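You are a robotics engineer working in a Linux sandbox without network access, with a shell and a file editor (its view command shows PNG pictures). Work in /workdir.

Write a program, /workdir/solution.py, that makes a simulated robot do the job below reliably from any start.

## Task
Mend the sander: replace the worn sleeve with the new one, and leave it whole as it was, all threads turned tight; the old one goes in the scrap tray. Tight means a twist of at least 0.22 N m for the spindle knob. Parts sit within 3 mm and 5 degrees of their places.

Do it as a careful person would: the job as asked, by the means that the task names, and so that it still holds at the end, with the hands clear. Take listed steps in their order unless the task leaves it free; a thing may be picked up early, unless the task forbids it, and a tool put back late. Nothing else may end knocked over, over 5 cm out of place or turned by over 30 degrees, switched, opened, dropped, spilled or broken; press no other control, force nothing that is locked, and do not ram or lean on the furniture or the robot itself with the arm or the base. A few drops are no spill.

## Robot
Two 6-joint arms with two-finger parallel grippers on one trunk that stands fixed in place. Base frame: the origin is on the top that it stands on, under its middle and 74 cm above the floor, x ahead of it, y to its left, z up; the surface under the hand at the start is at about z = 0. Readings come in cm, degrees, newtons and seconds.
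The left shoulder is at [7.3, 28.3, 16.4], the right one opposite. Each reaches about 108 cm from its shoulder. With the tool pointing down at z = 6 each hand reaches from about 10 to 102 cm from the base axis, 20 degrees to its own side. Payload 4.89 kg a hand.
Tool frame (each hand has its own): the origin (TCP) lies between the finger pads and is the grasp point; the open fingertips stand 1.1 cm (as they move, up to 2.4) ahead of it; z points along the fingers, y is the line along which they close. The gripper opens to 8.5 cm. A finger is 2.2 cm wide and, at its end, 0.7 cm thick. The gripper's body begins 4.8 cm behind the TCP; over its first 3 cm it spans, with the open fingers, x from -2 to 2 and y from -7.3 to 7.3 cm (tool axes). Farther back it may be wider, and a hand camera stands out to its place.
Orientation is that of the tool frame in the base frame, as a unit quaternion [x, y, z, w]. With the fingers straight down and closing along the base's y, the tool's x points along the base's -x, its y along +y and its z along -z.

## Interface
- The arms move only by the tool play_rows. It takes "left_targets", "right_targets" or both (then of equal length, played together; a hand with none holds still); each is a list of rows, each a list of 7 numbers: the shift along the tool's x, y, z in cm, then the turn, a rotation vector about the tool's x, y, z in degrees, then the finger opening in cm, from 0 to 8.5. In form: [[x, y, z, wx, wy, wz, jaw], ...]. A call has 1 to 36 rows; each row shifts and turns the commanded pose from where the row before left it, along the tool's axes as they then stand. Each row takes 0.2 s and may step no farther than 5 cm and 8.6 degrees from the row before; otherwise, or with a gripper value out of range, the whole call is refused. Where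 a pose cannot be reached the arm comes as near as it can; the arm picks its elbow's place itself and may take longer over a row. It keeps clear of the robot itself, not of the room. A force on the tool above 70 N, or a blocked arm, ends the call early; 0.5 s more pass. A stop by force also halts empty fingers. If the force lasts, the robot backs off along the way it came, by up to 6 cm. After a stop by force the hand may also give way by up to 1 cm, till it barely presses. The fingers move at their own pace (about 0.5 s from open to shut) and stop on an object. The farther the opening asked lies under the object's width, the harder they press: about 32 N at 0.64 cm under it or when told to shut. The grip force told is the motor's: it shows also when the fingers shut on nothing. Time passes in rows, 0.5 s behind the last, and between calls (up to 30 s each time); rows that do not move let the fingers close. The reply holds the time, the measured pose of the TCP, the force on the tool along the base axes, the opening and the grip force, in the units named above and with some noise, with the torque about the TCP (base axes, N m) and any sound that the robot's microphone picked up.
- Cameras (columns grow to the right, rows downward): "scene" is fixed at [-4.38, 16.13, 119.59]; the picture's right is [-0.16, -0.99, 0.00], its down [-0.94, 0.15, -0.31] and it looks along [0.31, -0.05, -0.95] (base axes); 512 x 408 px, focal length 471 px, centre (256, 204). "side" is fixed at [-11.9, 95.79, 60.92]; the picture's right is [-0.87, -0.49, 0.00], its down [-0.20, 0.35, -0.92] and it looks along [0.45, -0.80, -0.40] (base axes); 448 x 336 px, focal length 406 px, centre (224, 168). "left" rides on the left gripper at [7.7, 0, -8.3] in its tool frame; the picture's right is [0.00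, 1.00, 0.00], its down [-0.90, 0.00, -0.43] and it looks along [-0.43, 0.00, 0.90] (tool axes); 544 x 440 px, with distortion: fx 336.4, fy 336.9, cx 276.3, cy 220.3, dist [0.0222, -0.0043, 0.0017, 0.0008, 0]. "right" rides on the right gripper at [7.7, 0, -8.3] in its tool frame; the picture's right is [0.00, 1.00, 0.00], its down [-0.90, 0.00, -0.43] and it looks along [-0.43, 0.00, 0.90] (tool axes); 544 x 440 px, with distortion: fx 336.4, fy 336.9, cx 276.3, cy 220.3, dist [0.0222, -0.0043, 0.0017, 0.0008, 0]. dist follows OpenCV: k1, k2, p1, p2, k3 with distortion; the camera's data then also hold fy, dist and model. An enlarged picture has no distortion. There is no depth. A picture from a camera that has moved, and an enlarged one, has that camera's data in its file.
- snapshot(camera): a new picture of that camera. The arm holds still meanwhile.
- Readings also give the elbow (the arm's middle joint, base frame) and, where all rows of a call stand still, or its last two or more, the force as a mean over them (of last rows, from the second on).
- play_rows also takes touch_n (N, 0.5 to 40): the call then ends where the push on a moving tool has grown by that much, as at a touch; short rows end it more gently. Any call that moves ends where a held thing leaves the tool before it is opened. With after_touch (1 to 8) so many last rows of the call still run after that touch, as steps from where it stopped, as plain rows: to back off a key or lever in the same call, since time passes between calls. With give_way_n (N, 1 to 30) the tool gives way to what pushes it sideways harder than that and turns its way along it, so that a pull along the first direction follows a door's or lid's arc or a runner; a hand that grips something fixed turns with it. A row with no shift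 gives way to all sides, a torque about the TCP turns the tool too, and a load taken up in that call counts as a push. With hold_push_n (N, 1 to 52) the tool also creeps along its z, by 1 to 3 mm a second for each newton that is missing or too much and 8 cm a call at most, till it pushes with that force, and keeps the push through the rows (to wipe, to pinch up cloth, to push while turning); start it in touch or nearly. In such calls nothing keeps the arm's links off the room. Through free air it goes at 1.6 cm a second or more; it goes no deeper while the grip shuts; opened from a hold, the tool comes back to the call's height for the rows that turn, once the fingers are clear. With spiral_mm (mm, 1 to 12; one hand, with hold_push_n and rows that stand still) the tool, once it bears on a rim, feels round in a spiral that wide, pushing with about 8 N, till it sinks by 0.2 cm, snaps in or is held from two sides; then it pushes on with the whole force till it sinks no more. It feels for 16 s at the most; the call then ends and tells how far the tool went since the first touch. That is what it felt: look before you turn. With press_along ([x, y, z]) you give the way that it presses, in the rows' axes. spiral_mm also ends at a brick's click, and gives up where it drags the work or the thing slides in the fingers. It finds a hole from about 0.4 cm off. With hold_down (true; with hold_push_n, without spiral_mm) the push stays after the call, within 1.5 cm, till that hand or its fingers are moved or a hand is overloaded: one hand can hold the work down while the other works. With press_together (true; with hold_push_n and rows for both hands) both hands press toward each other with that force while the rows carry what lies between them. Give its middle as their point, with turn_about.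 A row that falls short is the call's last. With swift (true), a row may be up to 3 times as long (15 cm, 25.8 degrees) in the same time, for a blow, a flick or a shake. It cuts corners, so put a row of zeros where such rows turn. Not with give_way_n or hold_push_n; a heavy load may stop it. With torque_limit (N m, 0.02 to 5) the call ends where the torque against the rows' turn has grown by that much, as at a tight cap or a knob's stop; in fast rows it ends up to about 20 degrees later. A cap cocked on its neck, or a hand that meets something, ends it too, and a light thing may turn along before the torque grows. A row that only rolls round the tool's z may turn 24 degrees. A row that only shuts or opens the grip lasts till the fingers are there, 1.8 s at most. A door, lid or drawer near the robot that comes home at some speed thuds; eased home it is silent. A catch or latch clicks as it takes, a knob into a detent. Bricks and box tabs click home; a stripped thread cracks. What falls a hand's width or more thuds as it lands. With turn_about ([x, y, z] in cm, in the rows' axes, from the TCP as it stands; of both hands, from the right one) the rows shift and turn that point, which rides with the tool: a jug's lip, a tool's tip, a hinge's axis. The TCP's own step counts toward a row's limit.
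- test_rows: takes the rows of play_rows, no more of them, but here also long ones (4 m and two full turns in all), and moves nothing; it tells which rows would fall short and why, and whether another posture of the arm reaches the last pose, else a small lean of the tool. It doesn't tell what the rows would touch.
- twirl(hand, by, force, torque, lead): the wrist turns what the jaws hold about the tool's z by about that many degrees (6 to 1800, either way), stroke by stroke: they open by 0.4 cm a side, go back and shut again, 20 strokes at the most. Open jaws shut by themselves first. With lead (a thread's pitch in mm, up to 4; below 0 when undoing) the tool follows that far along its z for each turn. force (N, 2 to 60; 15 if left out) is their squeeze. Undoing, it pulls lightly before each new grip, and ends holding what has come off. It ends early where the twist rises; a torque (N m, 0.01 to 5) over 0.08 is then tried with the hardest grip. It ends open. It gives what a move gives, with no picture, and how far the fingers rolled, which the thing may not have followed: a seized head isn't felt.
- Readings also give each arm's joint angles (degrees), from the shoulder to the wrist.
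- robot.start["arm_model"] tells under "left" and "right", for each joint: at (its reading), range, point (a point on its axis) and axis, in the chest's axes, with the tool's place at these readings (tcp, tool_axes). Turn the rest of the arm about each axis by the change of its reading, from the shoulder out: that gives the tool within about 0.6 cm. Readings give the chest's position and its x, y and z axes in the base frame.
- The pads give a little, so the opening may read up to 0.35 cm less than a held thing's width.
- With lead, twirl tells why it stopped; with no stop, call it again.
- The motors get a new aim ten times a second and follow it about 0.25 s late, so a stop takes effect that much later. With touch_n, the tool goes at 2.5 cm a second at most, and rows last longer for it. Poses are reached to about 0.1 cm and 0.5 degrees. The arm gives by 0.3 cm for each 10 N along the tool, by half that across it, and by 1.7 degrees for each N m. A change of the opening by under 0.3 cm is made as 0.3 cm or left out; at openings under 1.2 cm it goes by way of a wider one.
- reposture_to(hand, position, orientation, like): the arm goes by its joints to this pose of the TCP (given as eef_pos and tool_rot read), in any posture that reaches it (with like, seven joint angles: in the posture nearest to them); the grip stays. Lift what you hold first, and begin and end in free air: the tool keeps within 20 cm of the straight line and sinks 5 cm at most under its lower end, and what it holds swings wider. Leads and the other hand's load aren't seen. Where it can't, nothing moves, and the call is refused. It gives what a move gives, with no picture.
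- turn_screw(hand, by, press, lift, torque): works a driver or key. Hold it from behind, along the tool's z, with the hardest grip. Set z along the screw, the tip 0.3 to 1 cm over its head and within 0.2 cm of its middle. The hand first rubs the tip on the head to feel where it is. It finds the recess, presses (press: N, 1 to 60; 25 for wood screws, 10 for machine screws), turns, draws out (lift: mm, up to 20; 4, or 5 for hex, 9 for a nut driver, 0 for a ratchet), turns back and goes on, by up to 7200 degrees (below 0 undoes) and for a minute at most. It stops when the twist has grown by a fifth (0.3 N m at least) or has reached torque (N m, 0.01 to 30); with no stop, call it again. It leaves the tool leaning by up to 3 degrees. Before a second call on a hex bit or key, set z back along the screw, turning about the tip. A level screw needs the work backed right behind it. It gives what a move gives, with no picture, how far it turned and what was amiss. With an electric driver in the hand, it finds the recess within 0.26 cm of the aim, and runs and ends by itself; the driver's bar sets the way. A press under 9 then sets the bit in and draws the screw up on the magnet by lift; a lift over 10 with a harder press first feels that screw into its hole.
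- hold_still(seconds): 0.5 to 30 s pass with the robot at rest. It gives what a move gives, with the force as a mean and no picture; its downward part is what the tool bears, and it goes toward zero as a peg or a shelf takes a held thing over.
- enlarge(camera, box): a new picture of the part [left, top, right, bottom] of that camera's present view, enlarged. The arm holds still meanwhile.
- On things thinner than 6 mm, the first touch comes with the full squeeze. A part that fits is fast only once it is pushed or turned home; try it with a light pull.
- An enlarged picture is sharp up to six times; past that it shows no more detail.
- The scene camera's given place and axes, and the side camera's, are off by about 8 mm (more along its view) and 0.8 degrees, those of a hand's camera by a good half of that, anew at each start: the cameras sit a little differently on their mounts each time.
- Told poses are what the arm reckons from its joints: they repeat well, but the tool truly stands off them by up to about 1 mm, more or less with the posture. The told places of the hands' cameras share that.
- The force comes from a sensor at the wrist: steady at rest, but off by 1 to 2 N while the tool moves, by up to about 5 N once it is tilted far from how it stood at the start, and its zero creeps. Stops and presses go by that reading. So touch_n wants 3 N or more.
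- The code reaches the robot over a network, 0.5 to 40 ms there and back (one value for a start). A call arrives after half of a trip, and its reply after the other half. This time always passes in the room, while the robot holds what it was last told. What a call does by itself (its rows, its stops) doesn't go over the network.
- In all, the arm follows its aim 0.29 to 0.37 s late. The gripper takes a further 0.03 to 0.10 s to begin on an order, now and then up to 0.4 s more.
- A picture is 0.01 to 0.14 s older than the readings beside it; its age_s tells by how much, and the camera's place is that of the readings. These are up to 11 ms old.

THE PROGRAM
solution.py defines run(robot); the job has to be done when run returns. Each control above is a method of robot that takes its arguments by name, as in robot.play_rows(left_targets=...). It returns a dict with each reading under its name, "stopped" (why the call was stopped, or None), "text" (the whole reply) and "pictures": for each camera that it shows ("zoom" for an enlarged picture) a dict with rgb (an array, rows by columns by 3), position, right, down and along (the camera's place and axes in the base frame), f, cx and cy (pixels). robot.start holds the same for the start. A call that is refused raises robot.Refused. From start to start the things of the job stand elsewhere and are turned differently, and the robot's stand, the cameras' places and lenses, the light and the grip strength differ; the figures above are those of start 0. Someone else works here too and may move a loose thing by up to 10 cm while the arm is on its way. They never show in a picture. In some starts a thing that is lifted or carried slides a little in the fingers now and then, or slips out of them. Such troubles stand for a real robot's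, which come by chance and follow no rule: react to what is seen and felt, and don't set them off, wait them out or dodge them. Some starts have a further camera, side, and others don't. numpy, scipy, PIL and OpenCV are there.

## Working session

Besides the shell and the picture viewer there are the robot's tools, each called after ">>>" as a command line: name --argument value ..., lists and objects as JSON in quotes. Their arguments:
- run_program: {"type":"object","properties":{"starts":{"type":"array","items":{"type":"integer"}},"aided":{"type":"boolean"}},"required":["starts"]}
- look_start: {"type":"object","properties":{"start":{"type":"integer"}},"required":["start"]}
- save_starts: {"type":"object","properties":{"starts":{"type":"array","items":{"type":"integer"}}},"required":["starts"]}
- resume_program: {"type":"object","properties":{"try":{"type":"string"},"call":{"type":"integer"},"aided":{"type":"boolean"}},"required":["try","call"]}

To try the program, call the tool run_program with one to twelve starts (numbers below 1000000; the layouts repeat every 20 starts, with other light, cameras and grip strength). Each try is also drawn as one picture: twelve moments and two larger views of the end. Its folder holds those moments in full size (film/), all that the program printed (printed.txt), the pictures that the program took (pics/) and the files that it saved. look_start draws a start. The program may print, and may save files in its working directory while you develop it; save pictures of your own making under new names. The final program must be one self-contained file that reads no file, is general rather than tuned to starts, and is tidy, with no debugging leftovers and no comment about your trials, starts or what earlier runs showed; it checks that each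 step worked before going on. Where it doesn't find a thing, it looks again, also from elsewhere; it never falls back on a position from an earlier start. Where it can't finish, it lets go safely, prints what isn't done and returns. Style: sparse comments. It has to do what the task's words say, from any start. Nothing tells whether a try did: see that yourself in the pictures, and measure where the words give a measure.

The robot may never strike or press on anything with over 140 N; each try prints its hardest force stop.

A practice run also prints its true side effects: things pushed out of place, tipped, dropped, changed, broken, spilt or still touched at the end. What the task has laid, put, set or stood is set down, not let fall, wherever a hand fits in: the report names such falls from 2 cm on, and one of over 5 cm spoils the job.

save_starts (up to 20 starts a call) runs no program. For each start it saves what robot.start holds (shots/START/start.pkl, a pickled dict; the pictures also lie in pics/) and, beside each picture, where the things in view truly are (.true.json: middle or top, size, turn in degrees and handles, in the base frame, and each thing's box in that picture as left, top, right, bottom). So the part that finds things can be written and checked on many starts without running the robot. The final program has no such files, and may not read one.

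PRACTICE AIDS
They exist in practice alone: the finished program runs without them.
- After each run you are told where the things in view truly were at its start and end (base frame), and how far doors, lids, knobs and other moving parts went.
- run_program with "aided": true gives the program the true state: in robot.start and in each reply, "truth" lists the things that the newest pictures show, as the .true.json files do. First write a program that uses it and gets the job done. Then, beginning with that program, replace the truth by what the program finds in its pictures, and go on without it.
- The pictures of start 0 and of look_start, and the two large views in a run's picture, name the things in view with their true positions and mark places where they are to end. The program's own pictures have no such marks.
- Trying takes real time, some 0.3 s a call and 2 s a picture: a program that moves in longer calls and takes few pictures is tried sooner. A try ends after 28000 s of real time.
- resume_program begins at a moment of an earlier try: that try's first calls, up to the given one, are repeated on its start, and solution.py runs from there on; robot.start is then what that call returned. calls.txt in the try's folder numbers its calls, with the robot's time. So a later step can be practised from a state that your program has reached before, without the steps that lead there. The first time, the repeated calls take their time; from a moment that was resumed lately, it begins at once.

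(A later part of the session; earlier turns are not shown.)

View /workdir/pics/m_scene_0.png

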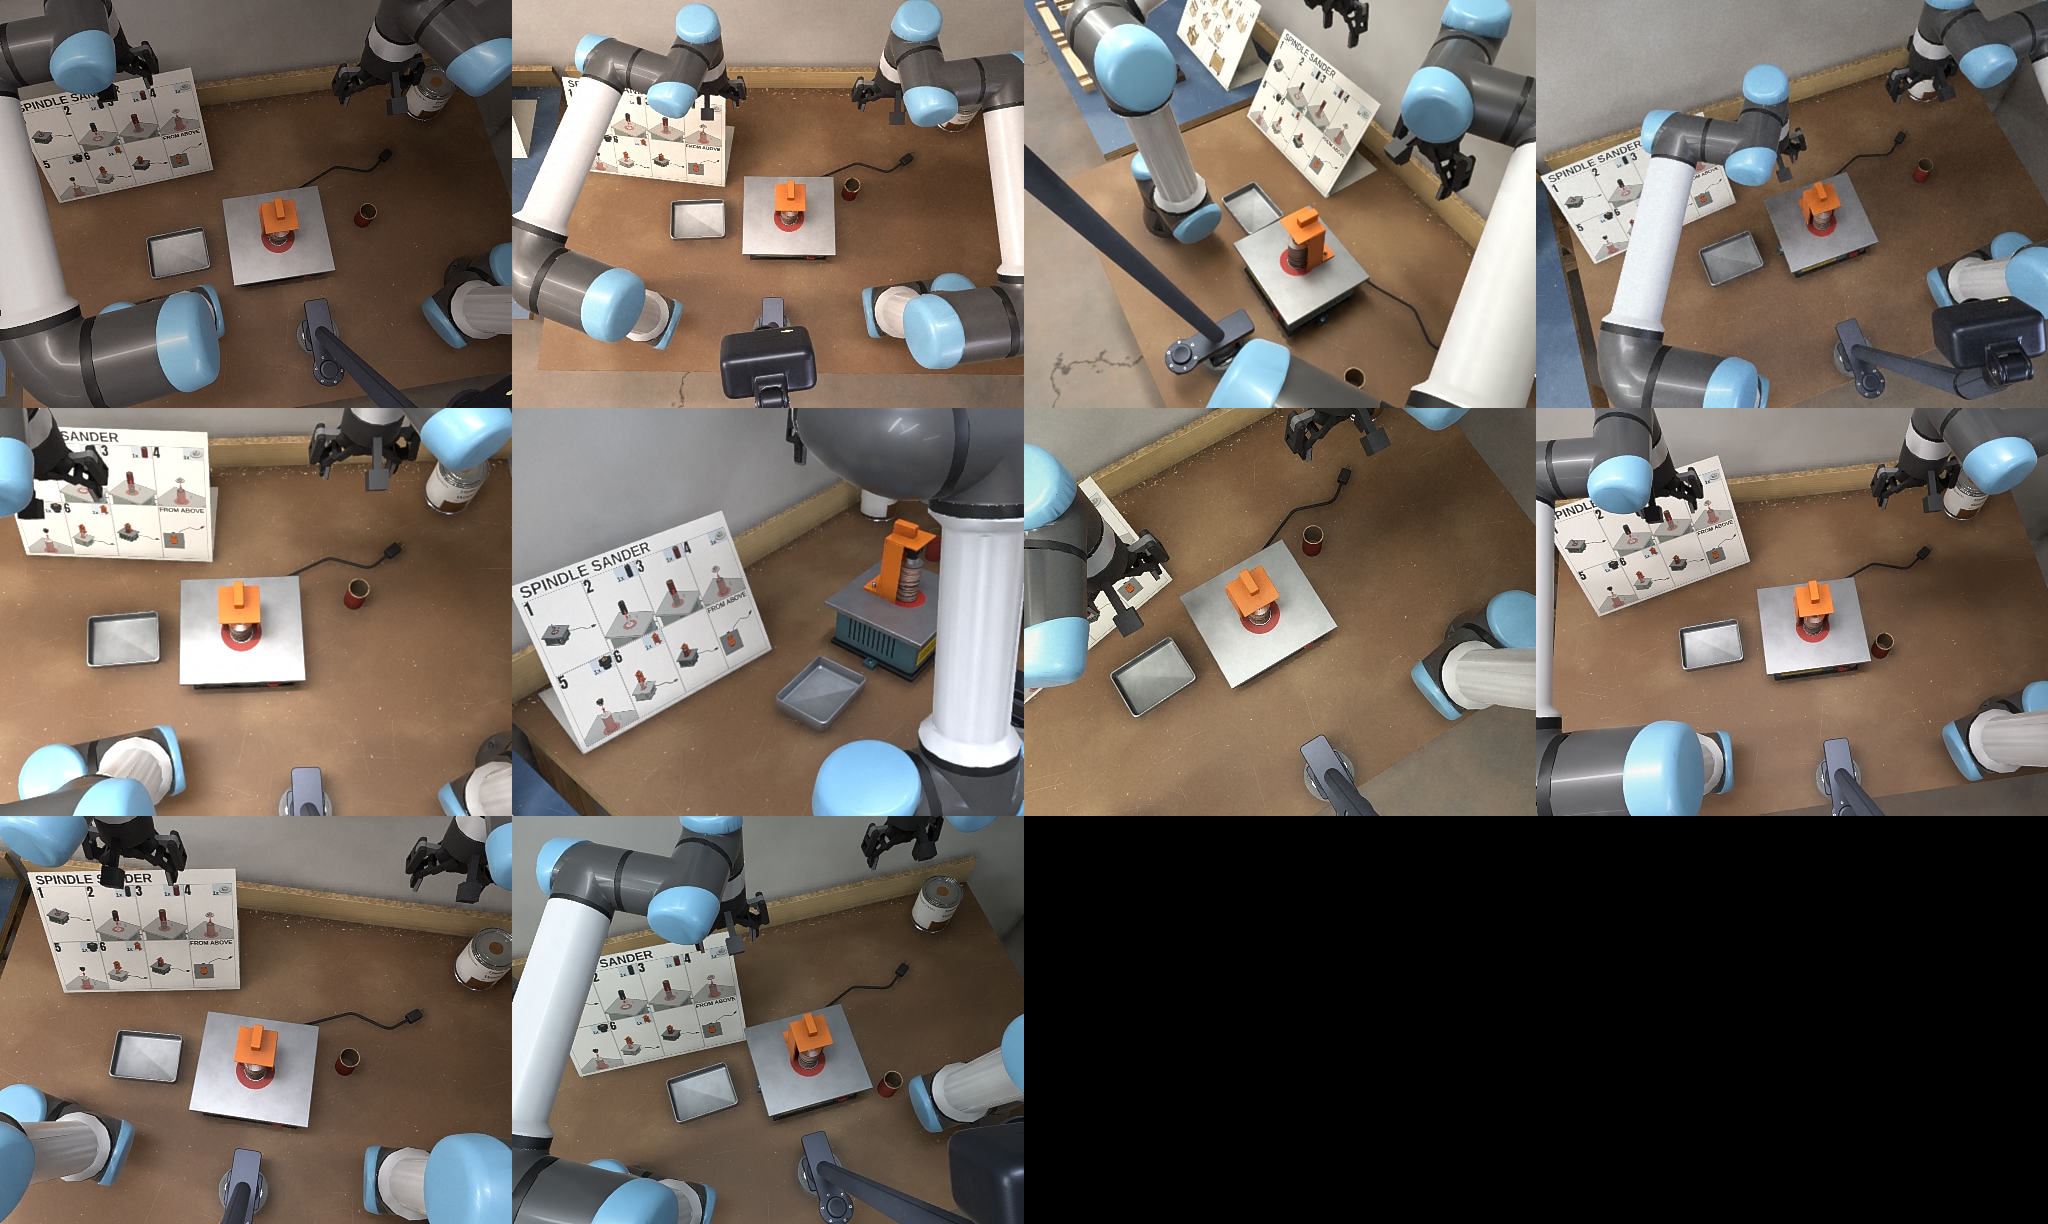

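View /workdir/pics/m_scene_1.png

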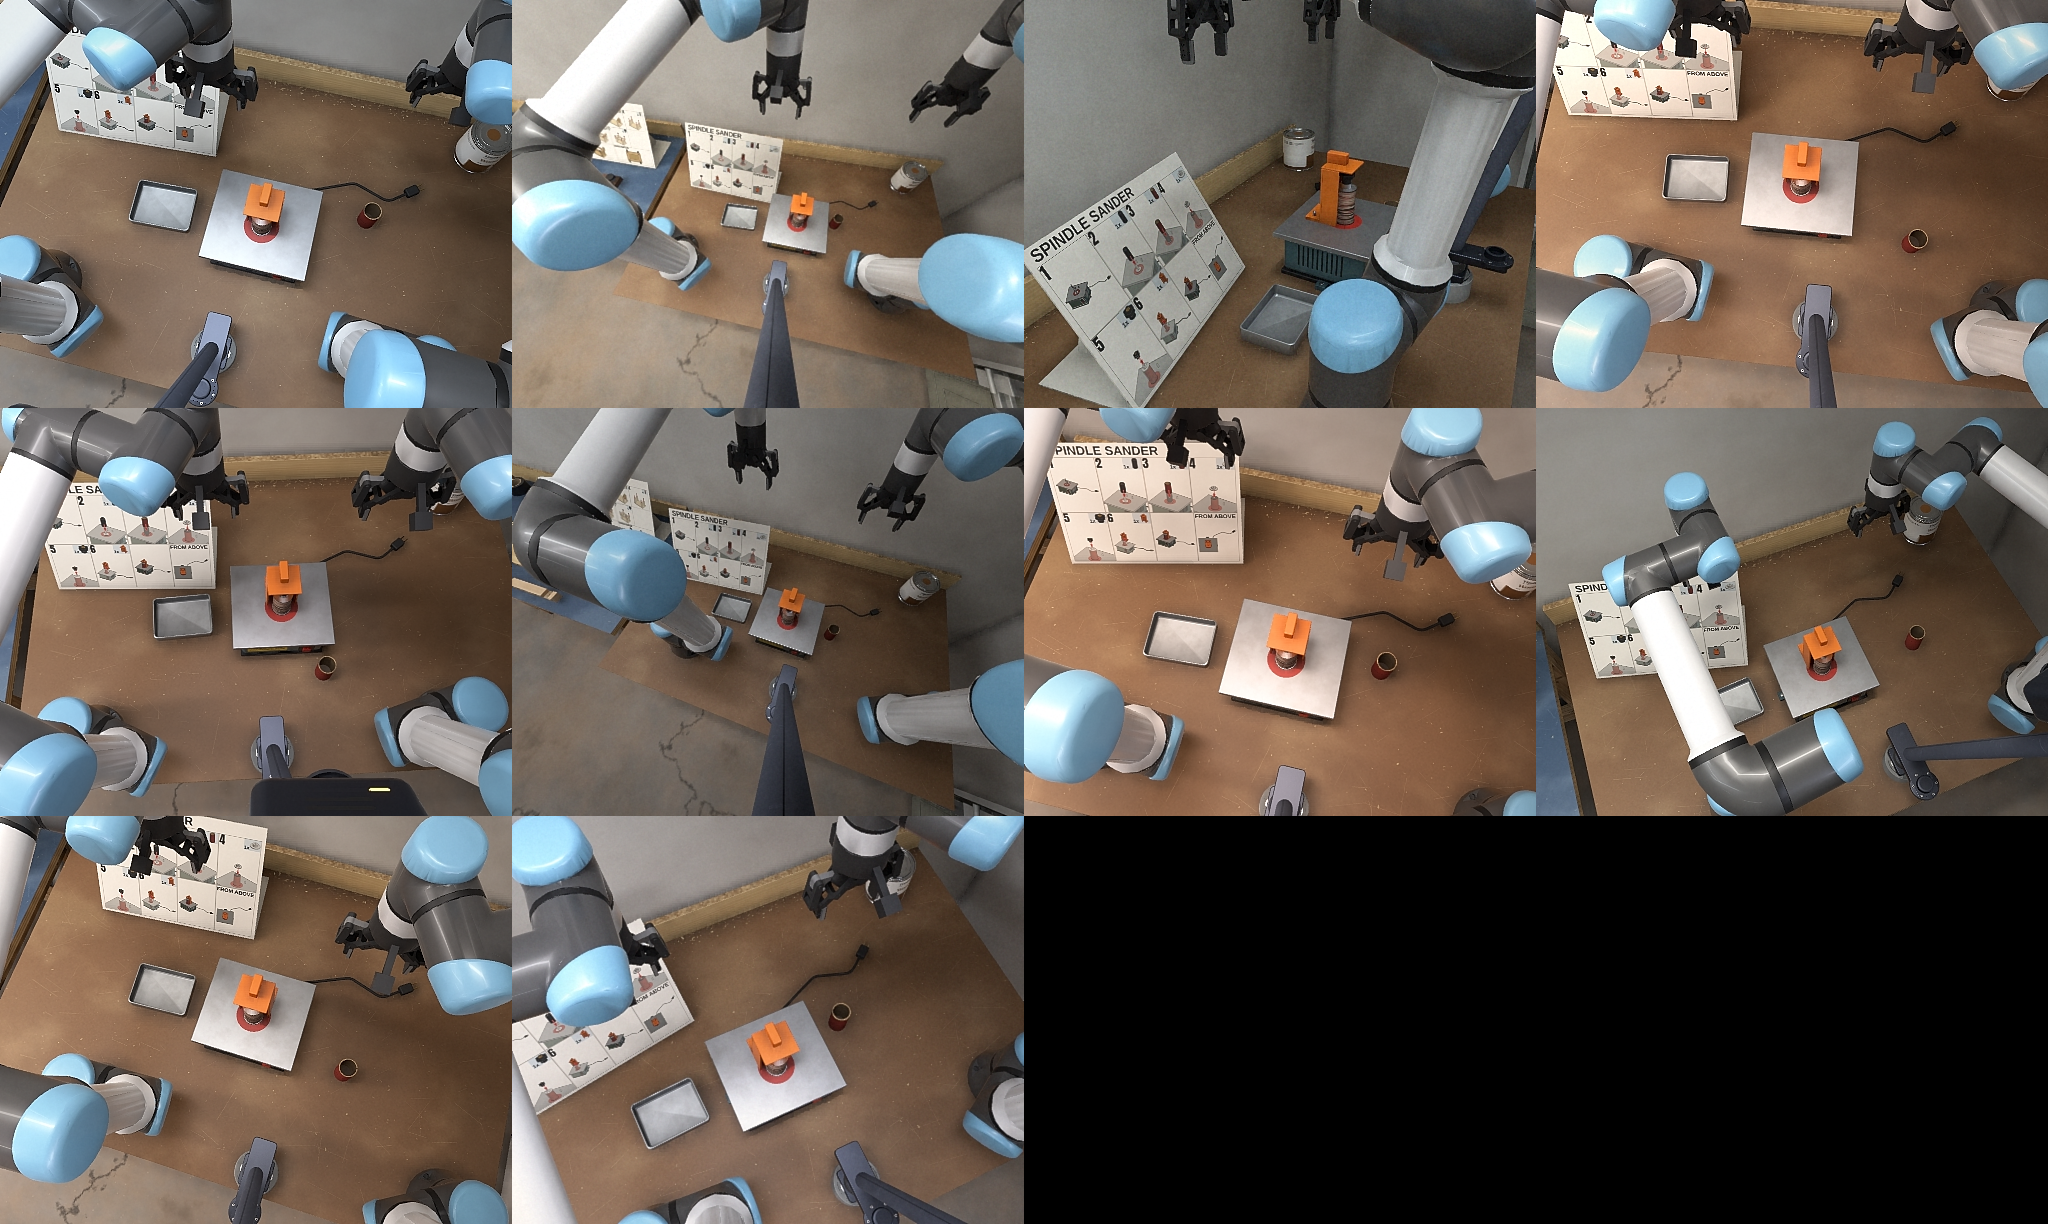

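```bash
cd /workdir; cat > solution.py <<'E'
import numpy as np
from scipy.spatial.transform import Rotation as Rot, Slerp
def run(robot):
    print(robot.start.keys())
    r=robot.enlarge(camera='left',box=[170,100,370,290])
    print(r['text']); print({k:v for k,v in r['pictures']['zoom'].items() if k!='rgb'}, r['pictures']['zoom']['rgb'].shape)
    r=robot.enlarge(camera='left',box=[344,100,544,290])
    r=robot.enlarge(camera='side',box=[215,125,320,220])
    r=robot.enlarge(camera='scene',box=[235,185,325,260])
    r=robot.enlarge(camera='scene',box=[20,100,130,205])
    r=robot.enlarge(camera='scene',box=[105,75,215,185])
    r=robot.play_rows(right_targets=[[2,0,0,0,0,0,8.5]]*5)
    print(r['text']); print(r.keys(), r['pictures'].keys())
    r=robot.snapshot(camera='right')
    print(r['text']); print(r.keys(), r['pictures'].keys())
    r=robot.test_rows(right_targets=[[2,0,0,0,0,0,8.5],[0,0,0,0,0,170,8.5],[-90,0,0,0,0,0,8.5]])
    print(r)
    print([a for a in dir(robot) if not a.startswith('_')])
E
```

```text
(no output)
```

>>> run_program --starts '[0]' --aided true

```text
start 0: the program ran to its end; ended at 2 s after 9 calls; force stops 0; side effects: none; picture: runs/002_start0/film.png
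truly, at the start (base frame, cm): new sleeve middle [27.1, -17.9, 3.8], turned -77.0 degrees; collar washer middle [23.2, 6.0, 19.7], turned -90.0 degrees; spindle guard middle [25.9, 6.0, 19.0], turned -90.0 degrees; spindle knob middle [23.2, 6.0, 21.6], turned -90.0 degrees; worn sleeve middle [23.2, 6.0, 15.2], turned -90.0 degrees; scrap top [25.2, 31.0, 0.4], turned -87.0 degrees; leaflet middle [55.3, 41.1, 13.3], turned -85.0 degrees
truly, at the end (base frame, cm): new sleeve middle [27.1, -17.9, 3.8], turned -77.0 degrees; collar washer middle [23.2, 6.0, 19.7], turned -90.0 degrees; spindle guard middle [25.9, 6.0, 19.0], turned -90.0 degrees; spindle knob middle [23.2, 6.0, 21.6], turned -90.0 degrees; worn sleeve middle [23.2, 6.0, 15.2], turned -90.0 degrees; scrap top [25.2, 31.0, 0.4], turned -87.0 degrees; leaflet middle [55.3, 41.1, 13.3], turned -85.0 degrees
left_tool_rot: [0.0, 1.0, 0.0, 0.0]
left_force: [0.2, 0.3, 0.1]
left_moment: [-0.04, 0.03, 0.01]
left_opening: 8.52
left_grasp_force: 0.1
left_joint angles: [-5.2, -10.9, 0.0, 81.4, 70.4, 90.0, -5.2]
left_elbow: [-1.99, 40.59, 58.1]
right_eef_pos: [27.09, -11.34, 46.56]
right_tool_rot: [0.0, 1.0, -0.001, 0.0]
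right_force: [0.0, 0.0, -0.5]
right_moment: [-0.02, 0.01, 0.0]
right_opening: 8.52
right_grasp_force: 0.1
right_joint angles: [34.4, -16.4, 0.0, 86.1, 69.7, 90.1, 34.5]
right_elbow: [-4.3, -48.21, 57.21]
right joints allow a turn about the tool's z of: [140.0, -210.0]
chest position: [-0.0, 0.0, 16.41]
chest axes: [[1.0, 0.0, 0.0], [0.0, 1.0, 0.0], [0.0, 0.0, 1.0]]
dict_keys(['stopped', 'text', 't', 'left_eef_pos', 'left_tool_rot', 'left_force', 'left_moment', 'left_opening', 'left_grasp_force', 'left_joint angles', 'left_elbow', 'right_eef_pos', 'right_tool_rot', 'right_force', 'right_moment', 'right_opening', 'right_grasp_force', 'right_joint angles', 'right_elbow', "right joints allow a turn about the tool's z of", 'chest position', 'chest axes', 'truth', 'pictures']) dict_keys([])
taken
dict_keys(['stopped', 'text', 'taken', 'truth', 'pictures']) dict_keys(['right'])
{'stopped': None, 'text': 'right hand would fall short: row 2, 3 (row 2: joint 6 at its end (1 is at the shoulder); short by 0.1 cm and 31.0 degrees; another posture of the arm reaches the last pose)', 'right hand would fall short': 'row 2, 3 (row 2: joint 6 at its end (1 is at the shoulder); short by 0.1 cm and 31.0 degrees; another posture of the arm reaches the last pose)', 'truth': [{'name': 'new sleeve', 'centre': [27.1, -17.9, 3.8], 'size': [4.3, 4.3, 7.6], 'yaw': -77.0, 'tilt': 0, 'foot_top_z': [0.0, 7.6]}, {'name': 'collar washer', 'centre': [23.2, 6.0, 19.7], 'size': [4.6, 4.6, 1.4], 'yaw': -90.0, 'tilt': 0, 'foot_top_z': [19.0, 20.4]}, {'name': 'spindle guard', 'centre': [25.9, 6.0, 19.0], 'size': [7.2, 10.2, 15.6], 'yaw': -90.0, 'tilt': 0, 'foot_top_z': [11.2, 26.8]}, {'name': 'spindle knob', 'centre': [23.2, 6.0, 21.6], 'size': [3.4, 3.4, 2.4], 'yaw': -90.0, 'tilt': 0, 'foot_top_z': [20.4, 22.8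]}, {'name': 'worn sleeve', 'centre': [23.2, 6.0, 15.2], 'size': [4.3, 4.3, 7.6], 'yaw': -90.0, 'tilt': 0, 'foot_top_z': [11.4, 19.0]}, {'name': 'scrap', 'top': [25.2, 31.0, 0.4], 'size': [14.4, 10.4], 'yaw': -87.0}, {'name': 'leaflet', 'centre': [55.3, 41.1, 13.3], 'size': [42.0, 19.3, 26.5], 'yaw': -85.0, 'tilt': 0, 'foot_top_z': [0.0, 26.5]}], 'pictures': {}}
['Refused', 'start']
```

```bash
cd /workdir; ls -R runs/002_start0; head -c 3000 runs/002_start0/printed.txt; cat runs/002_start0/calls.txt
```

```text
runs/002_start0:
calls.txt
film
film.png
pics
printed.txt
solution.py

runs/002_start0/film:
00_0s.png
01_0s.png
02_0s.png
03_0s.png
04_0s.png
05_0s.png
06_2s.png
07_2s.png
08_2s.png
09_2s.png
10_2s.png
11_2s.png

runs/002_start0/pics:
000_left.json
000_left.png
000_right.json
000_right.png
000_scene.json
000_scene.png
000_side.json
000_side.png
001_zoom.json
001_zoom.png
002_zoom.json
002_zoom.png
003_zoom.json
003_zoom.png
004_zoom.json
004_zoom.png
005_zoom.json
005_zoom.png
006_zoom.json
006_zoom.png
008_right.json
008_right.png
dict_keys(['stopped', 'text', 't', 'left_eef_pos', 'left_tool_rot', 'left_force', 'left_moment', 'left_opening', 'left_grasp_force', 'left_joint angles', 'left_elbow', 'right_eef_pos', 'right_tool_rot', 'right_force', 'right_moment', 'right_opening', 'right_grasp_force', 'right_joint angles', 'right_elbow', 'chest position', 'chest axes', 'truth', 'pictures', 'arm_model'])
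2.33 times; it has an f, cx and cy of its own
{'position': array([38.25, 32.11, 55.25]), 'right': array([-1.4e-03,  1.0e+00, -6.0e-04]), 'down': array([0.9026, 0.0016, 0.4306]), 'along': array([ 4.306e-01,  1.000e-04, -9.026e-01]), 'f': 784.1, 'cx': 286.7, 'cy': 279.7, 'age_s': 0.087} (442, 544, 3)
t: 1.9
left_eef_pos: [45.94, 32.18, 46.99]
left_tool_rot: [0.0, 1.0, 0.0, 0.0]
left_force: [0.2, 0.3, 0.1]
left_moment: [-0.04, 0.03, 0.01]
left_opening: 8.52
left_grasp_force: 0.1
left_joint angles: [-5.2, -10.9, 0.0, 81.4, 70.4, 90.0, -5.2]
left_elbow: [-1.99, 40.59, 58.1]
right_eef_pos: [27.09, -11.34, 46.56]
right_tool_rot: [0.0, 1.0, -0.001, 0.0]
right_force: [0.0, 0.0, -0.5]
right_moment: [-0.02, 0.01, 0.0]
right_opening: 8.52
right_grasp_force: 0.1
right_joint angles: [34.4, -16.4, 0.0, 86.1, 69.7, 90.1, 34.5]
right_elbow: [-4.3, -48.21, 57.21]
right joints allow a turn about the tool's z of: [140.0, -210.0]
chest position: [-0.0, 0.0, 16.41]
chest axes: [[1.0, 0.0, 0.0], [0.0, 1.0, 0.0], [0.0, 0.0, 1.0]]
dict_keys(['stopped', 'text', 't', 'left_eef_pos', 'left_tool_rot', 'left_force', 'left_moment', 'left_opening', 'left_grasp_force', 'left_joint angles', 'left_elbow', 'right_eef_pos', 'right_tool_rot', 'right_force', 'right_moment', 'right_opening', 'right_grasp_force', 'right_joint angles', 'right_elbow', "right joints allow a turn about the tool's z of", 'chest position', 'chest axes', 'truth', 'pictures']) dict_keys([])
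taken
dict_keys(['stopped', 'text', 'taken', 'truth', 'pictures']) dict_keys(['right'])
{'stopped': None, 'text': 'right hand would fall short: row 2, 3 (row 2: joint 6 at its end (1 is at the shoulder); short by 0.1 cm and 31.0 degrees; another posture of the arm reaches the last pose)', 'right hand would fall short': 'row 2, 3 (row 2: joint 6 at its end (1 is at the shoulder); short by 0.1 cm and 31.0 degrees; another posture of the arm reaches the last pose)', 'truth': [{'name': 'new sleeve', 'centre': [27.1, -17.9, 3.8], 'size': [4.3, 4.3, 7.6], 'yaw': -77.0, 'tilt': 0, 'foot_top_z': [0.0, 7.6]}, {'name': 'collar washer', 'centre': [23.2, 6.0, 19.7], 'size': [4.6, 4.6, 1.4], 'yaw': -90.0, 'tilt': 0, 'foot_top_z': [19.0, 20.4]}, {'name': 'spindle guard', 'centre': [25.9, 6.0, 19.0], 'size': [7.2, 10.2, 15.6], 'yaw': -90.0, 'tilt': 0, 'foot_top_z': [11.2, 26.8]}, {'name': 'spindle knob', 'centre': [23.2, 6.0, 21.6], 'size': [3.4, 3.4, 2.4], 'yaw': -90.0, 'tilt': 0, 'foot_top_z': [20.4, 22.8]}, {'name': 'worn sleeve', 'centre': [23.2, 6.0, 15.2], 'size': [4.3, 4.3, 7.6], 'yaw': -90.0, 'tilt': 0, 'foot_top_z': [11.4, 19.0]}, {'name': 'scrap', 'top': [25.2,1 0.1 s enlarge
2 0.1 s enlarge
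3 0.1 s enlarge
4 0.2 s enlarge
5 0.2 s enlarge
6 0.3 s enlarge
7 1.9 s play_rows
8 2.0 s snapshot
9 2.0 s test_rows
```

```bash
cd /workdir; cat > mont.py <<'E'
import sys,numpy as np
from PIL import Image, ImageDraw
def mont(files,out,cols=3,scale=1.0):
    ims=[Image.open(f).convert('RGB') for f in files]
    if scale!=1: ims=[i.resize((int(i.width*scale),int(i.height*scale)),Image.LANCZOS) for i in ims]
    w=max(i.width for i in ims);h=max(i.height for i in ims)
    rows=(len(ims)+cols-1)//cols
    M=Image.new('RGB',(w*min(cols,len(ims)),h*rows))
    d=ImageDraw.Draw(M)
    for k,i in enumerate(ims):
        M.paste(i,((k%cols)*w,(k//cols)*h)); d.text(((k%cols)*w+3,(k//cols)*h+3),'/'.join(files[k].split('/')[-3::2]),fill=(255,255,0))
    M.save(out)
if __name__=='__main__':
    mont(sys.argv[4:],sys.argv[1],int(sys.argv[2]),float(sys.argv[3]))
E
python3 mont.py pics/a.png 3 1.0 runs/002_start0/pics/00[1-6]_zoom.png
```

```text
(no output)
```

View /workdir/pics/a.png

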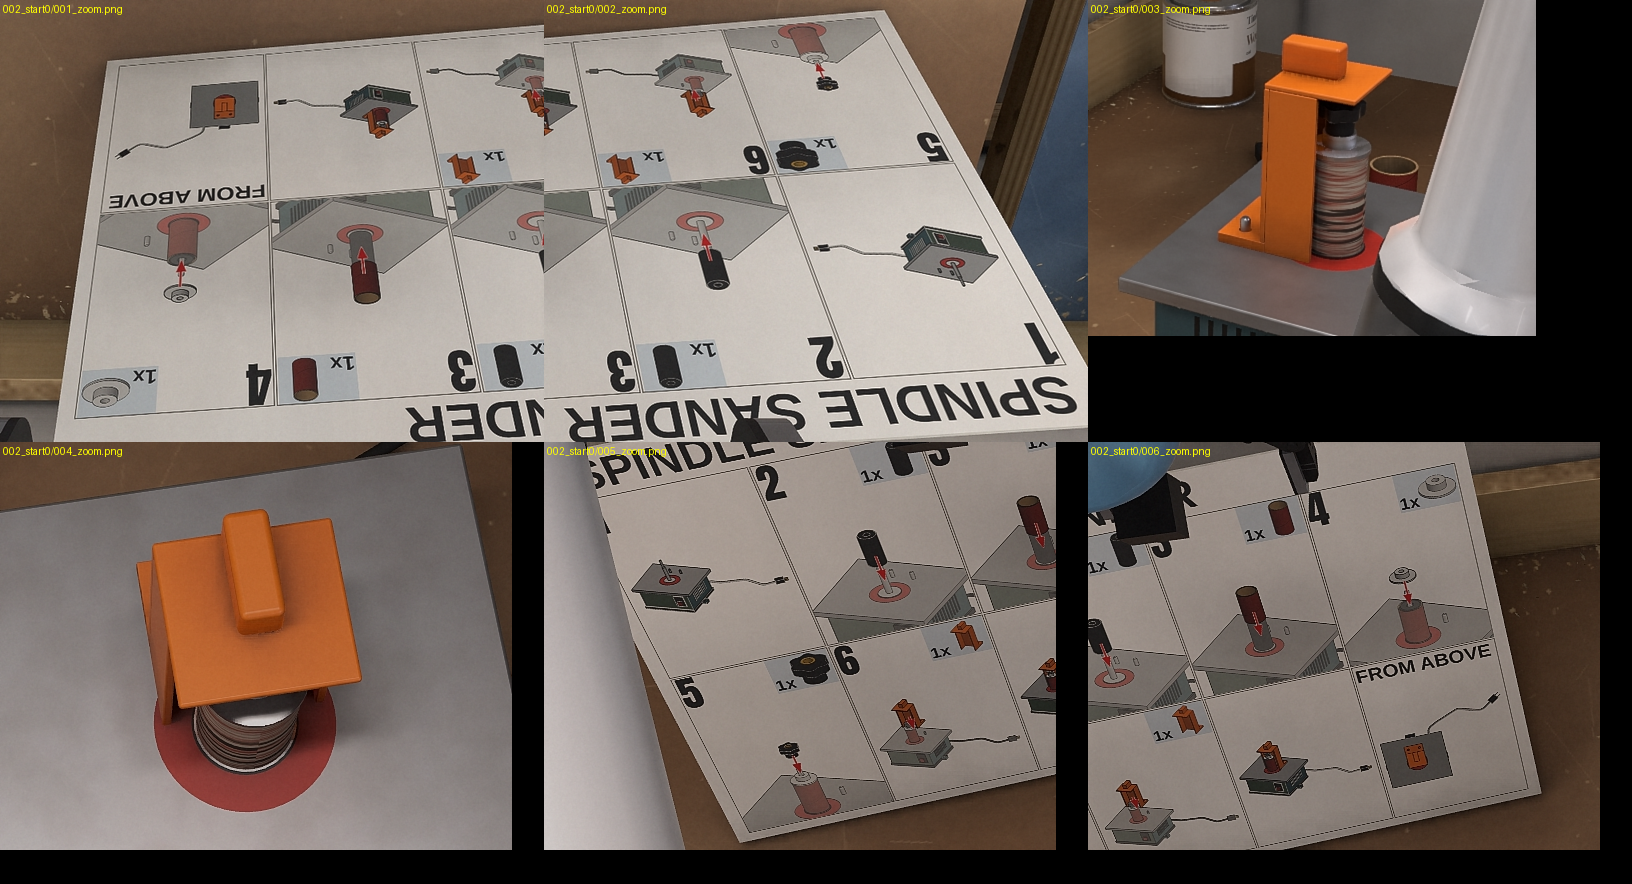

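```bash
mkdir -p /workdir/dev; cd /workdir; cat > dev/lib0.py <<'E'
import numpy as np, cv2, pickle
from scipy.spatial.transform import Rotation as Rot
DOWN=np.diag([-1.,1.,-1.])
def rz(a): return Rot.from_euler('z',a,degrees=True).as_matrix()
def ry(a): return Rot.from_euler('y',a,degrees=True).as_matrix()
def down(yaw=0,tilt=0): return rz(yaw)@ry(-tilt)@DOWN
class Arm:
    def __init__(s,robot,hand,st):
        s.robot=robot;s.hand=hand;s.st=st;s.jaw=st[hand+'_opening'] if st[hand+'_opening']<8.4 else 8.5
        if st[hand+'_grasp_force']>3: s.jaw=0
    @property
    def p(s): return np.array(s.st[s.hand+'_eef_pos'])
    @property
    def R(s): return Rot.from_quat(s.st[s.hand+'_tool_rot']).as_matrix()
    def show(s,tag=''):
        h=s.hand;t=s.st
        print(tag,'t',t['t'],'p',t[h+'_eef_pos'],'yaw %.1f'%np.degrees(np.arctan2(-s.R[1,0],-s.R[0,0])),'F',t[h+'_force'],'M',t[h+'_moment'],'op',t[h+'_opening'],t[h+'_grasp_force'],'j6',t[h+'_joint angles'][-1],'stop',t['stopped'],[ (k,v) for k,v in t.items() if not k.startswith(('left','right','chest')) and k not in('t','text','stopped','truth','pictures','arm_model')])
    def take(s,r): s.st.clear(); s.st.update(r); return r
    def rows(s,rows,**kw):
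        return s.take(s.robot.play_rows(**{s.hand+'_targets':[[float(v) for v in r] for r in rows]},**kw))
    def move(s,p=None,R=None,step=4.,turn=8.,**kw):
        p0,R0=s.p,s.R
        p=p0 if p is None else np.array(p,float);R=R0 if R is None else R
        w=Rot.from_matrix(R0.T@R).as_rotvec(degrees=True)
        n=int(max(1,np.ceil(np.linalg.norm(p-p0)/step),np.ceil(np.linalg.norm(w)/turn)))
        rows=[[*((R0@Rot.from_rotvec(w*i/n,degrees=True).as_matrix()).T@(p-p0)/n),*(w/n),s.jaw] for i in range(n)]
        for i in range(0,n,36):
            r=s.rows(rows[i:i+36],**kw)
            if r['stopped']: break
        return r
    def grip(s,j):
        s.jaw=j; return s.rows([[0,0,0,0,0,0,j]])
    def snap(s): return s.robot.snapshot(camera=s.hand)['pictures'][s.hand]
    def zoom(s,box): return s.robot.enlarge(camera=s.hand,box=box)['pictures']['zoom']
def truth(r,name):
    return [t for t in r['truth'] if t['name']==name][0]
def tr(r):
    for t in r['truth']:
        if 'centre' in t and t['name'] not in('leaflet','wood stain tin'): print('    ',t['name'],t['centre'],t['size'],t['yaw'],t['tilt'])
E
cat > dev/e1.py <<'E'
def run(robot):
    st=dict(robot.start)
    A=Arm(robot,'right',st);L=Arm(robot,'left',st)
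    c=np.array(truth(st,'spindle knob')['centre'])
    L.move([40,45,47]);L.show()
    A.move([c[0]+2,c[1],38],down(0));A.show();A.snap()
    A.move([c[0]+2,c[1],38],down(90));A.show();A.snap()
    A.move([c[0]+4,c[1],34],down(180));A.show();A.snap()
    A.move([c[0]+4,c[1]-10,34],down(90));A.show()
    A.move([c[0]+3,c[1]-14,24],down(90,45));A.show();A.snap()
    A.zoom([172,80,372,242])
    A.move([c[0]+3,c[1]-14,34],down(90));A.show()
    A.move([c[0]+4.5,c[1],33],down(0));A.show()
    A.move([c[0]+4.5,c[1],25.8],step=1,touch_n=5);A.show();A.snap()
    A.grip(0);A.show();A.snap()
    for i in range(5):
        A.move(A.p+[0,0,.5],step=.25);A.show()
    tr(robot.snapshot(camera='side'))
    A.move(A.p+[0,0,2],step=.5);A.show()
    tr(robot.snapshot(camera='side'))
    robot.enlarge(camera='side',box=[215,115,320,210])
E
cat dev/lib0.py dev/e1.py > solution.py
```

```text
(no output)
```

>>> run_program --starts '[0]' --aided true

```text
start 0: the program ran to its end; ended at 32 s after 26 calls; force stops 0; side effects: sp guard is still touched; picture: runs/003_start0/film.png
truly, at the start (base frame, cm): new sleeve middle [27.1, -17.9, 3.8], turned -77.0 degrees; collar washer middle [23.2, 6.0, 19.7], turned -90.0 degrees; spindle guard middle [25.9, 6.0, 19.0], turned -90.0 degrees; spindle knob middle [23.2, 6.0, 21.6], turned -90.0 degrees; worn sleeve middle [23.2, 6.0, 15.2], turned -90.0 degrees; scrap top [25.2, 31.0, 0.4], turned -87.0 degrees; leaflet middle [55.3, 41.1, 13.3], turned -85.0 degrees
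truly, at the end (base frame, cm): new sleeve middle [27.1, -17.9, 3.8], turned -77.0 degrees; collar washer middle [23.2, 6.0, 19.7], turned -90.0 degrees; spindle guard middle [26.0, 6.0, 22.6], turned -89.0 degrees; spindle knob middle [23.2, 6.0, 21.6], turned -90.0 degrees; worn sleeve middle [23.2, 6.0, 15.2], turned -90.0 degrees; scrap top [25.2, 31.0, 0.4], turned -87.0 degrees; scrap tray middle [25.2, 31.0, 1.5], turned -87.0 degrees; leaflet middle [55.3, 41.1, 13.3], turned -85.0 degrees
.2, -1.2] M [0.16, 0.0, -0.01] op 8.52 0.0 j6 -28.4 stop None []
 t 3.4 p [25.2, 6.04, 37.97] yaw -0.0 F [0.3, -0.6, 0.0] M [0.08, 0.03, -0.03] op 8.52 0.1 j6 53.3 stop None []
 t 6.5 p [25.21, 6.03, 37.96] yaw 89.8 F [0.0, -0.3, 0.4] M [0.03, -0.01, -0.03] op 8.52 0.0 j6 -36.7 stop None []
 t 9.6 p [27.23, 6.02, 34.05] yaw -179.9 F [-0.9, -0.8, 0.5] M [0.08, -0.14, 0.01] op 8.52 0.0 j6 -128.6 stop None []
 t 12.7 p [27.11, -4.0, 33.91] yaw 90.2 F [-0.2, 0.3, -0.2] M [-0.07, -0.01, -0.03] op 8.52 0.1 j6 -47.1 stop None []
 t 14.6 p [26.2, -7.98, 23.99] yaw 89.6 F [1.2, 0.5, 2.8] M [-0.33, 0.18, 0.08] op 8.52 0.0 j6 -76.6 stop None []
 t 16.6 p [26.28, -7.95, 34.08] yaw 90.2 F [0.1, 0.0, -0.5] M [-0.01, 0.0, -0.02] op 8.52 0.1 j6 -50.6 stop None []
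 t 19.6 p [27.66, 6.03, 32.84] yaw 0.1 F [-0.1, -0.5, 0.2] M [0.05, -0.01, -0.01] op 8.52 0.2 j6 50.9 stop None []
 t 23.1 p [27.65, 5.99, 25.83] yaw 0.3 F [-0.5, 0.3, 0.6] M [-0.03, -0.07, 0.01] op 8.52 0.2 j6 50.7 stop None []
 t 25.0 p [27.64, 6.02, 26.74] yaw 0.2 F [-3.4, -3.5, 21.8] M [0.0, 0.02, 0.07] op 1.8 31.8 j6 50.7 stop None []
 t 26.1 p [27.64, 6.02, 26.74] yaw 0.2 F [-1.3, -2.5, 10.1] M [0.04, 0.0, 0.0] op 1.8 32.0 j6 50.7 stop None []
 t 27.2 p [27.72, 6.0, 26.78] yaw 0.2 F [-1.1, 0.4, -1.4] M [0.0, 0.07, -0.04] op 1.8 32.1 j6 50.6 stop None []
 t 28.3 p [27.7, 6.0, 27.28] yaw 0.2 F [-0.4, -0.2, -1.9] M [0.03, 0.08, -0.02] op 1.8 31.5 j6 50.7 stop None []
 t 29.4 p [27.69, 6.0, 27.77] yaw 0.2 F [-0.2, -0.3, -1.8] M [0.03, 0.04, -0.05] op 1.8 31.9 j6 50.7 stop None []
 t 30.4 p [27.66, 6.0, 28.3] yaw 0.2 F [-0.4, -0.5, -1.5] M [0.06, -0.04, 0.0] op 1.8 31.7 j6 50.7 stop None []
     new sleeve [27.1, -17.9, 3.8] [4.3, 4.3, 7.6] -77.0 0
     collar washer [23.2, 6.0, 19.7] [4.6, 4.6, 1.4] -90.0 0
     spindle guard [26.0, 6.0, 20.6] [7.2, 10.2, 15.6] -89.0 0
     spindle knob [23.2, 6.0, 21.6] [3.4, 3.4, 2.4] -90.0 0
     worn sleeve [23.2, 6.0, 15.2] [4.3, 4.3, 7.6] -90.0 0
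     scrap tray [25.2, 31.0, 1.5] [15.0, 11.0, 3.0] -87.0 0
 t 32.0 p [27.7, 5.96, 30.33] yaw 0.2 F [0.1, -0.5, -2.1] M [0.05, 0.01, -0.04] op 1.8 32.1 j6 50.7 stop None []
     new sleeve [27.1, -17.9, 3.8] [4.3, 4.3, 7.6] -77.0 0
     collar washer [23.2, 6.0, 19.7] [4.6, 4.6, 1.4] -90.0 0
     spindle guard [26.0, 6.0, 22.6] [7.2, 10.2, 15.6] -89.0 0
     spindle knob [23.2, 6.0, 21.6] [3.4, 3.4, 2.4] -90.0 0
     worn sleeve [23.2, 6.0, 15.2] [4.3, 4.3, 7.6] -90.0 0
     scrap tray [25.2, 31.0, 1.5] [15.0, 11.0, 3.0] -87.0 0
```

```bash
cd /workdir; ls runs/003_start0/pics/*.png; python3 mont.py pics/a.png 3 1.0 $(ls runs/003_start0/pics/*.png | grep -v /000_ | grep -v _side)
```

```text
runs/003_start0/pics/000_left.png
runs/003_start0/pics/000_right.png
runs/003_start0/pics/000_scene.png
runs/003_start0/pics/000_side.png
runs/003_start0/pics/003_right.png
runs/003_start0/pics/006_right.png
runs/003_start0/pics/008_right.png
runs/003_start0/pics/012_right.png
runs/003_start0/pics/013_zoom.png
runs/003_start0/pics/018_right.png
runs/003_start0/pics/021_right.png
runs/003_start0/pics/028_side.png
runs/003_start0/pics/030_side.png
runs/003_start0/pics/031_zoom.png
```

View /workdir/pics/a.png

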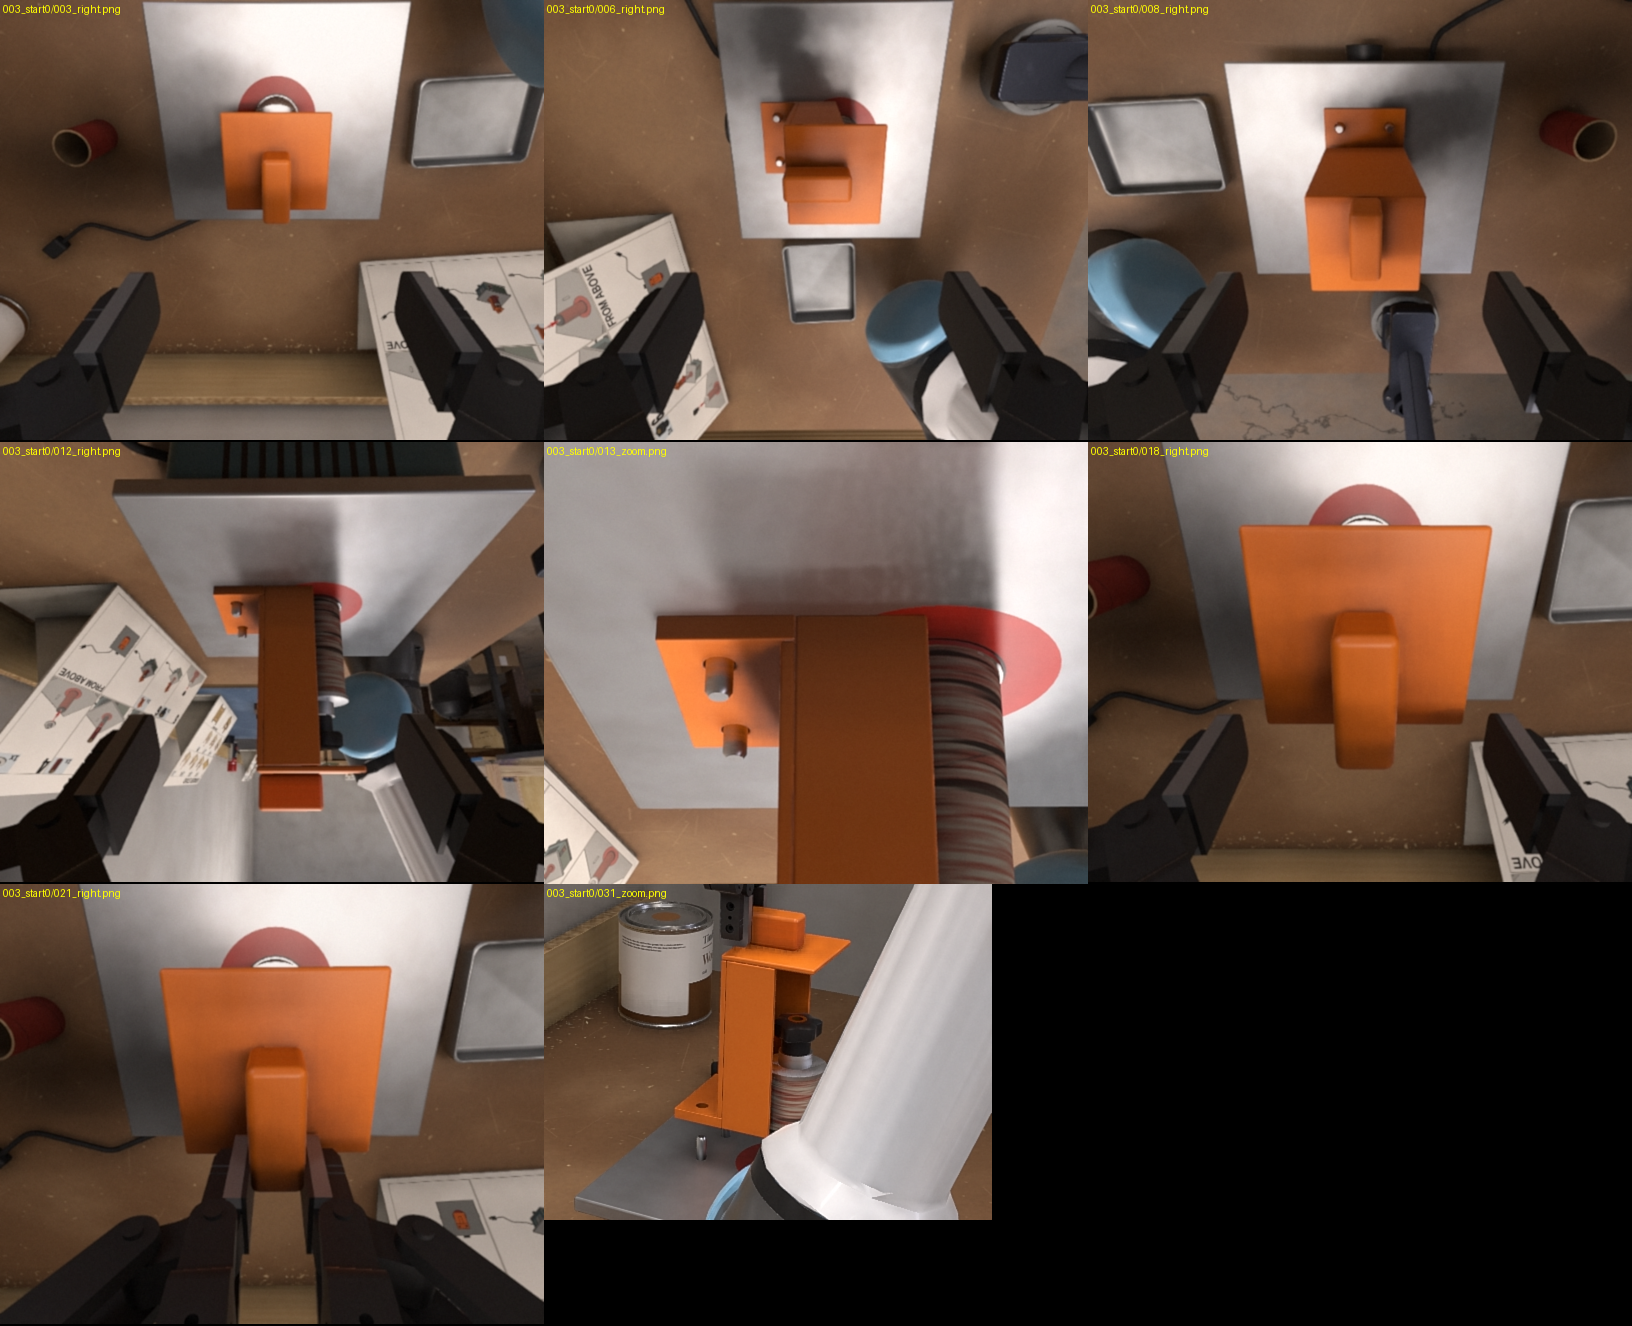

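```bash
cd /workdir; python3 - <<'E'
s=open('dev/lib0.py').read()
s=s.replace("""        if st[hand+'_grasp_force']>3: s.jaw=0
""","""        if st[hand+'_grasp_force']>3: s.jaw=0
        s.sync()
    def sync(s): s.cp,s.cR=s.p,s.R
""")
s=s.replace("""        p0,R0=s.p,s.R
""","""        p0,R0=s.cp,s.cR
""")
s=s.replace("""            if r['stopped']: break
        return r
""","""            if r['stopped']: break
        if r['stopped'] or 'hold_push_n' in kw: s.sync()
        else: s.cp,s.cR=p,R
        return r
    def by(s,d,**kw): return s.move(s.cp+d,**kw)
    def twirl(s,**kw):
        r=s.take(s.robot.twirl(hand=s.hand,**kw)); s.sync(); s.jaw=r[s.hand+'_opening'] if r[s.hand+'_grasp_force']<3 else 0
        print('   ',[l for l in r['text'].split('\\n') if not l.startswith(('left','right_','chest'))]); return r
""")
open('dev/lib0.py','w').write(s)
E
cat > dev/e2.py <<'E'
def run(robot):
    st=dict(robot.start)
    A=Arm(robot,'right',st);L=Arm(robot,'left',st)
    c=np.array(truth(st,'spindle knob')['centre'])
    L.move([40,45,47])
    A.move([c[0]+2.3,c[1],33],down(0))
    A.grip(4.5)
    A.move([c[0]+2.3,c[1],27.1],step=1);A.show()
    A.grip(0);A.show();A.snap()
    A.by([0,0,3],step=.5);A.show()
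    A.by([3,0,0],step=1);A.by([0,0,10]);A.show()
    A.move([42,-28,40]);A.move([42,-28,17.2])
    A.by([0,0,-2],step=.25,touch_n=4);A.show('down')
    A.grip(5);A.show();A.by([0,0,20]);tr(A.st)
    A.grip(8.5)
    for y in (0,90,180):
        A.move([c[0],c[1],32],down(y));A.show();A.snap()
    A.zoom([196,120,356,250])
    A.move([c[0],c[1]-8,32],down(90));
    A.move([c[0],c[1]-9,21],down(90,55));A.show();A.snap();A.zoom([196,140,356,270])
    A.move([c[0],c[1]-8,32],down(90));
    A.move([c[0],c[1],30],down(0));A.grip(5.5)
    A.move([c[0],c[1],23.6],step=1);A.show();A.snap()
    A.grip(0);A.show();A.snap()
    for i in range(6):
        A.move(R=rz(3)@A.cR,torque_limit=0.5);A.show('ccw')
    tr(robot.snapshot(camera='side'))
E
cat dev/lib0.py dev/e2.py > solution.py
```

```text
(no output)
```

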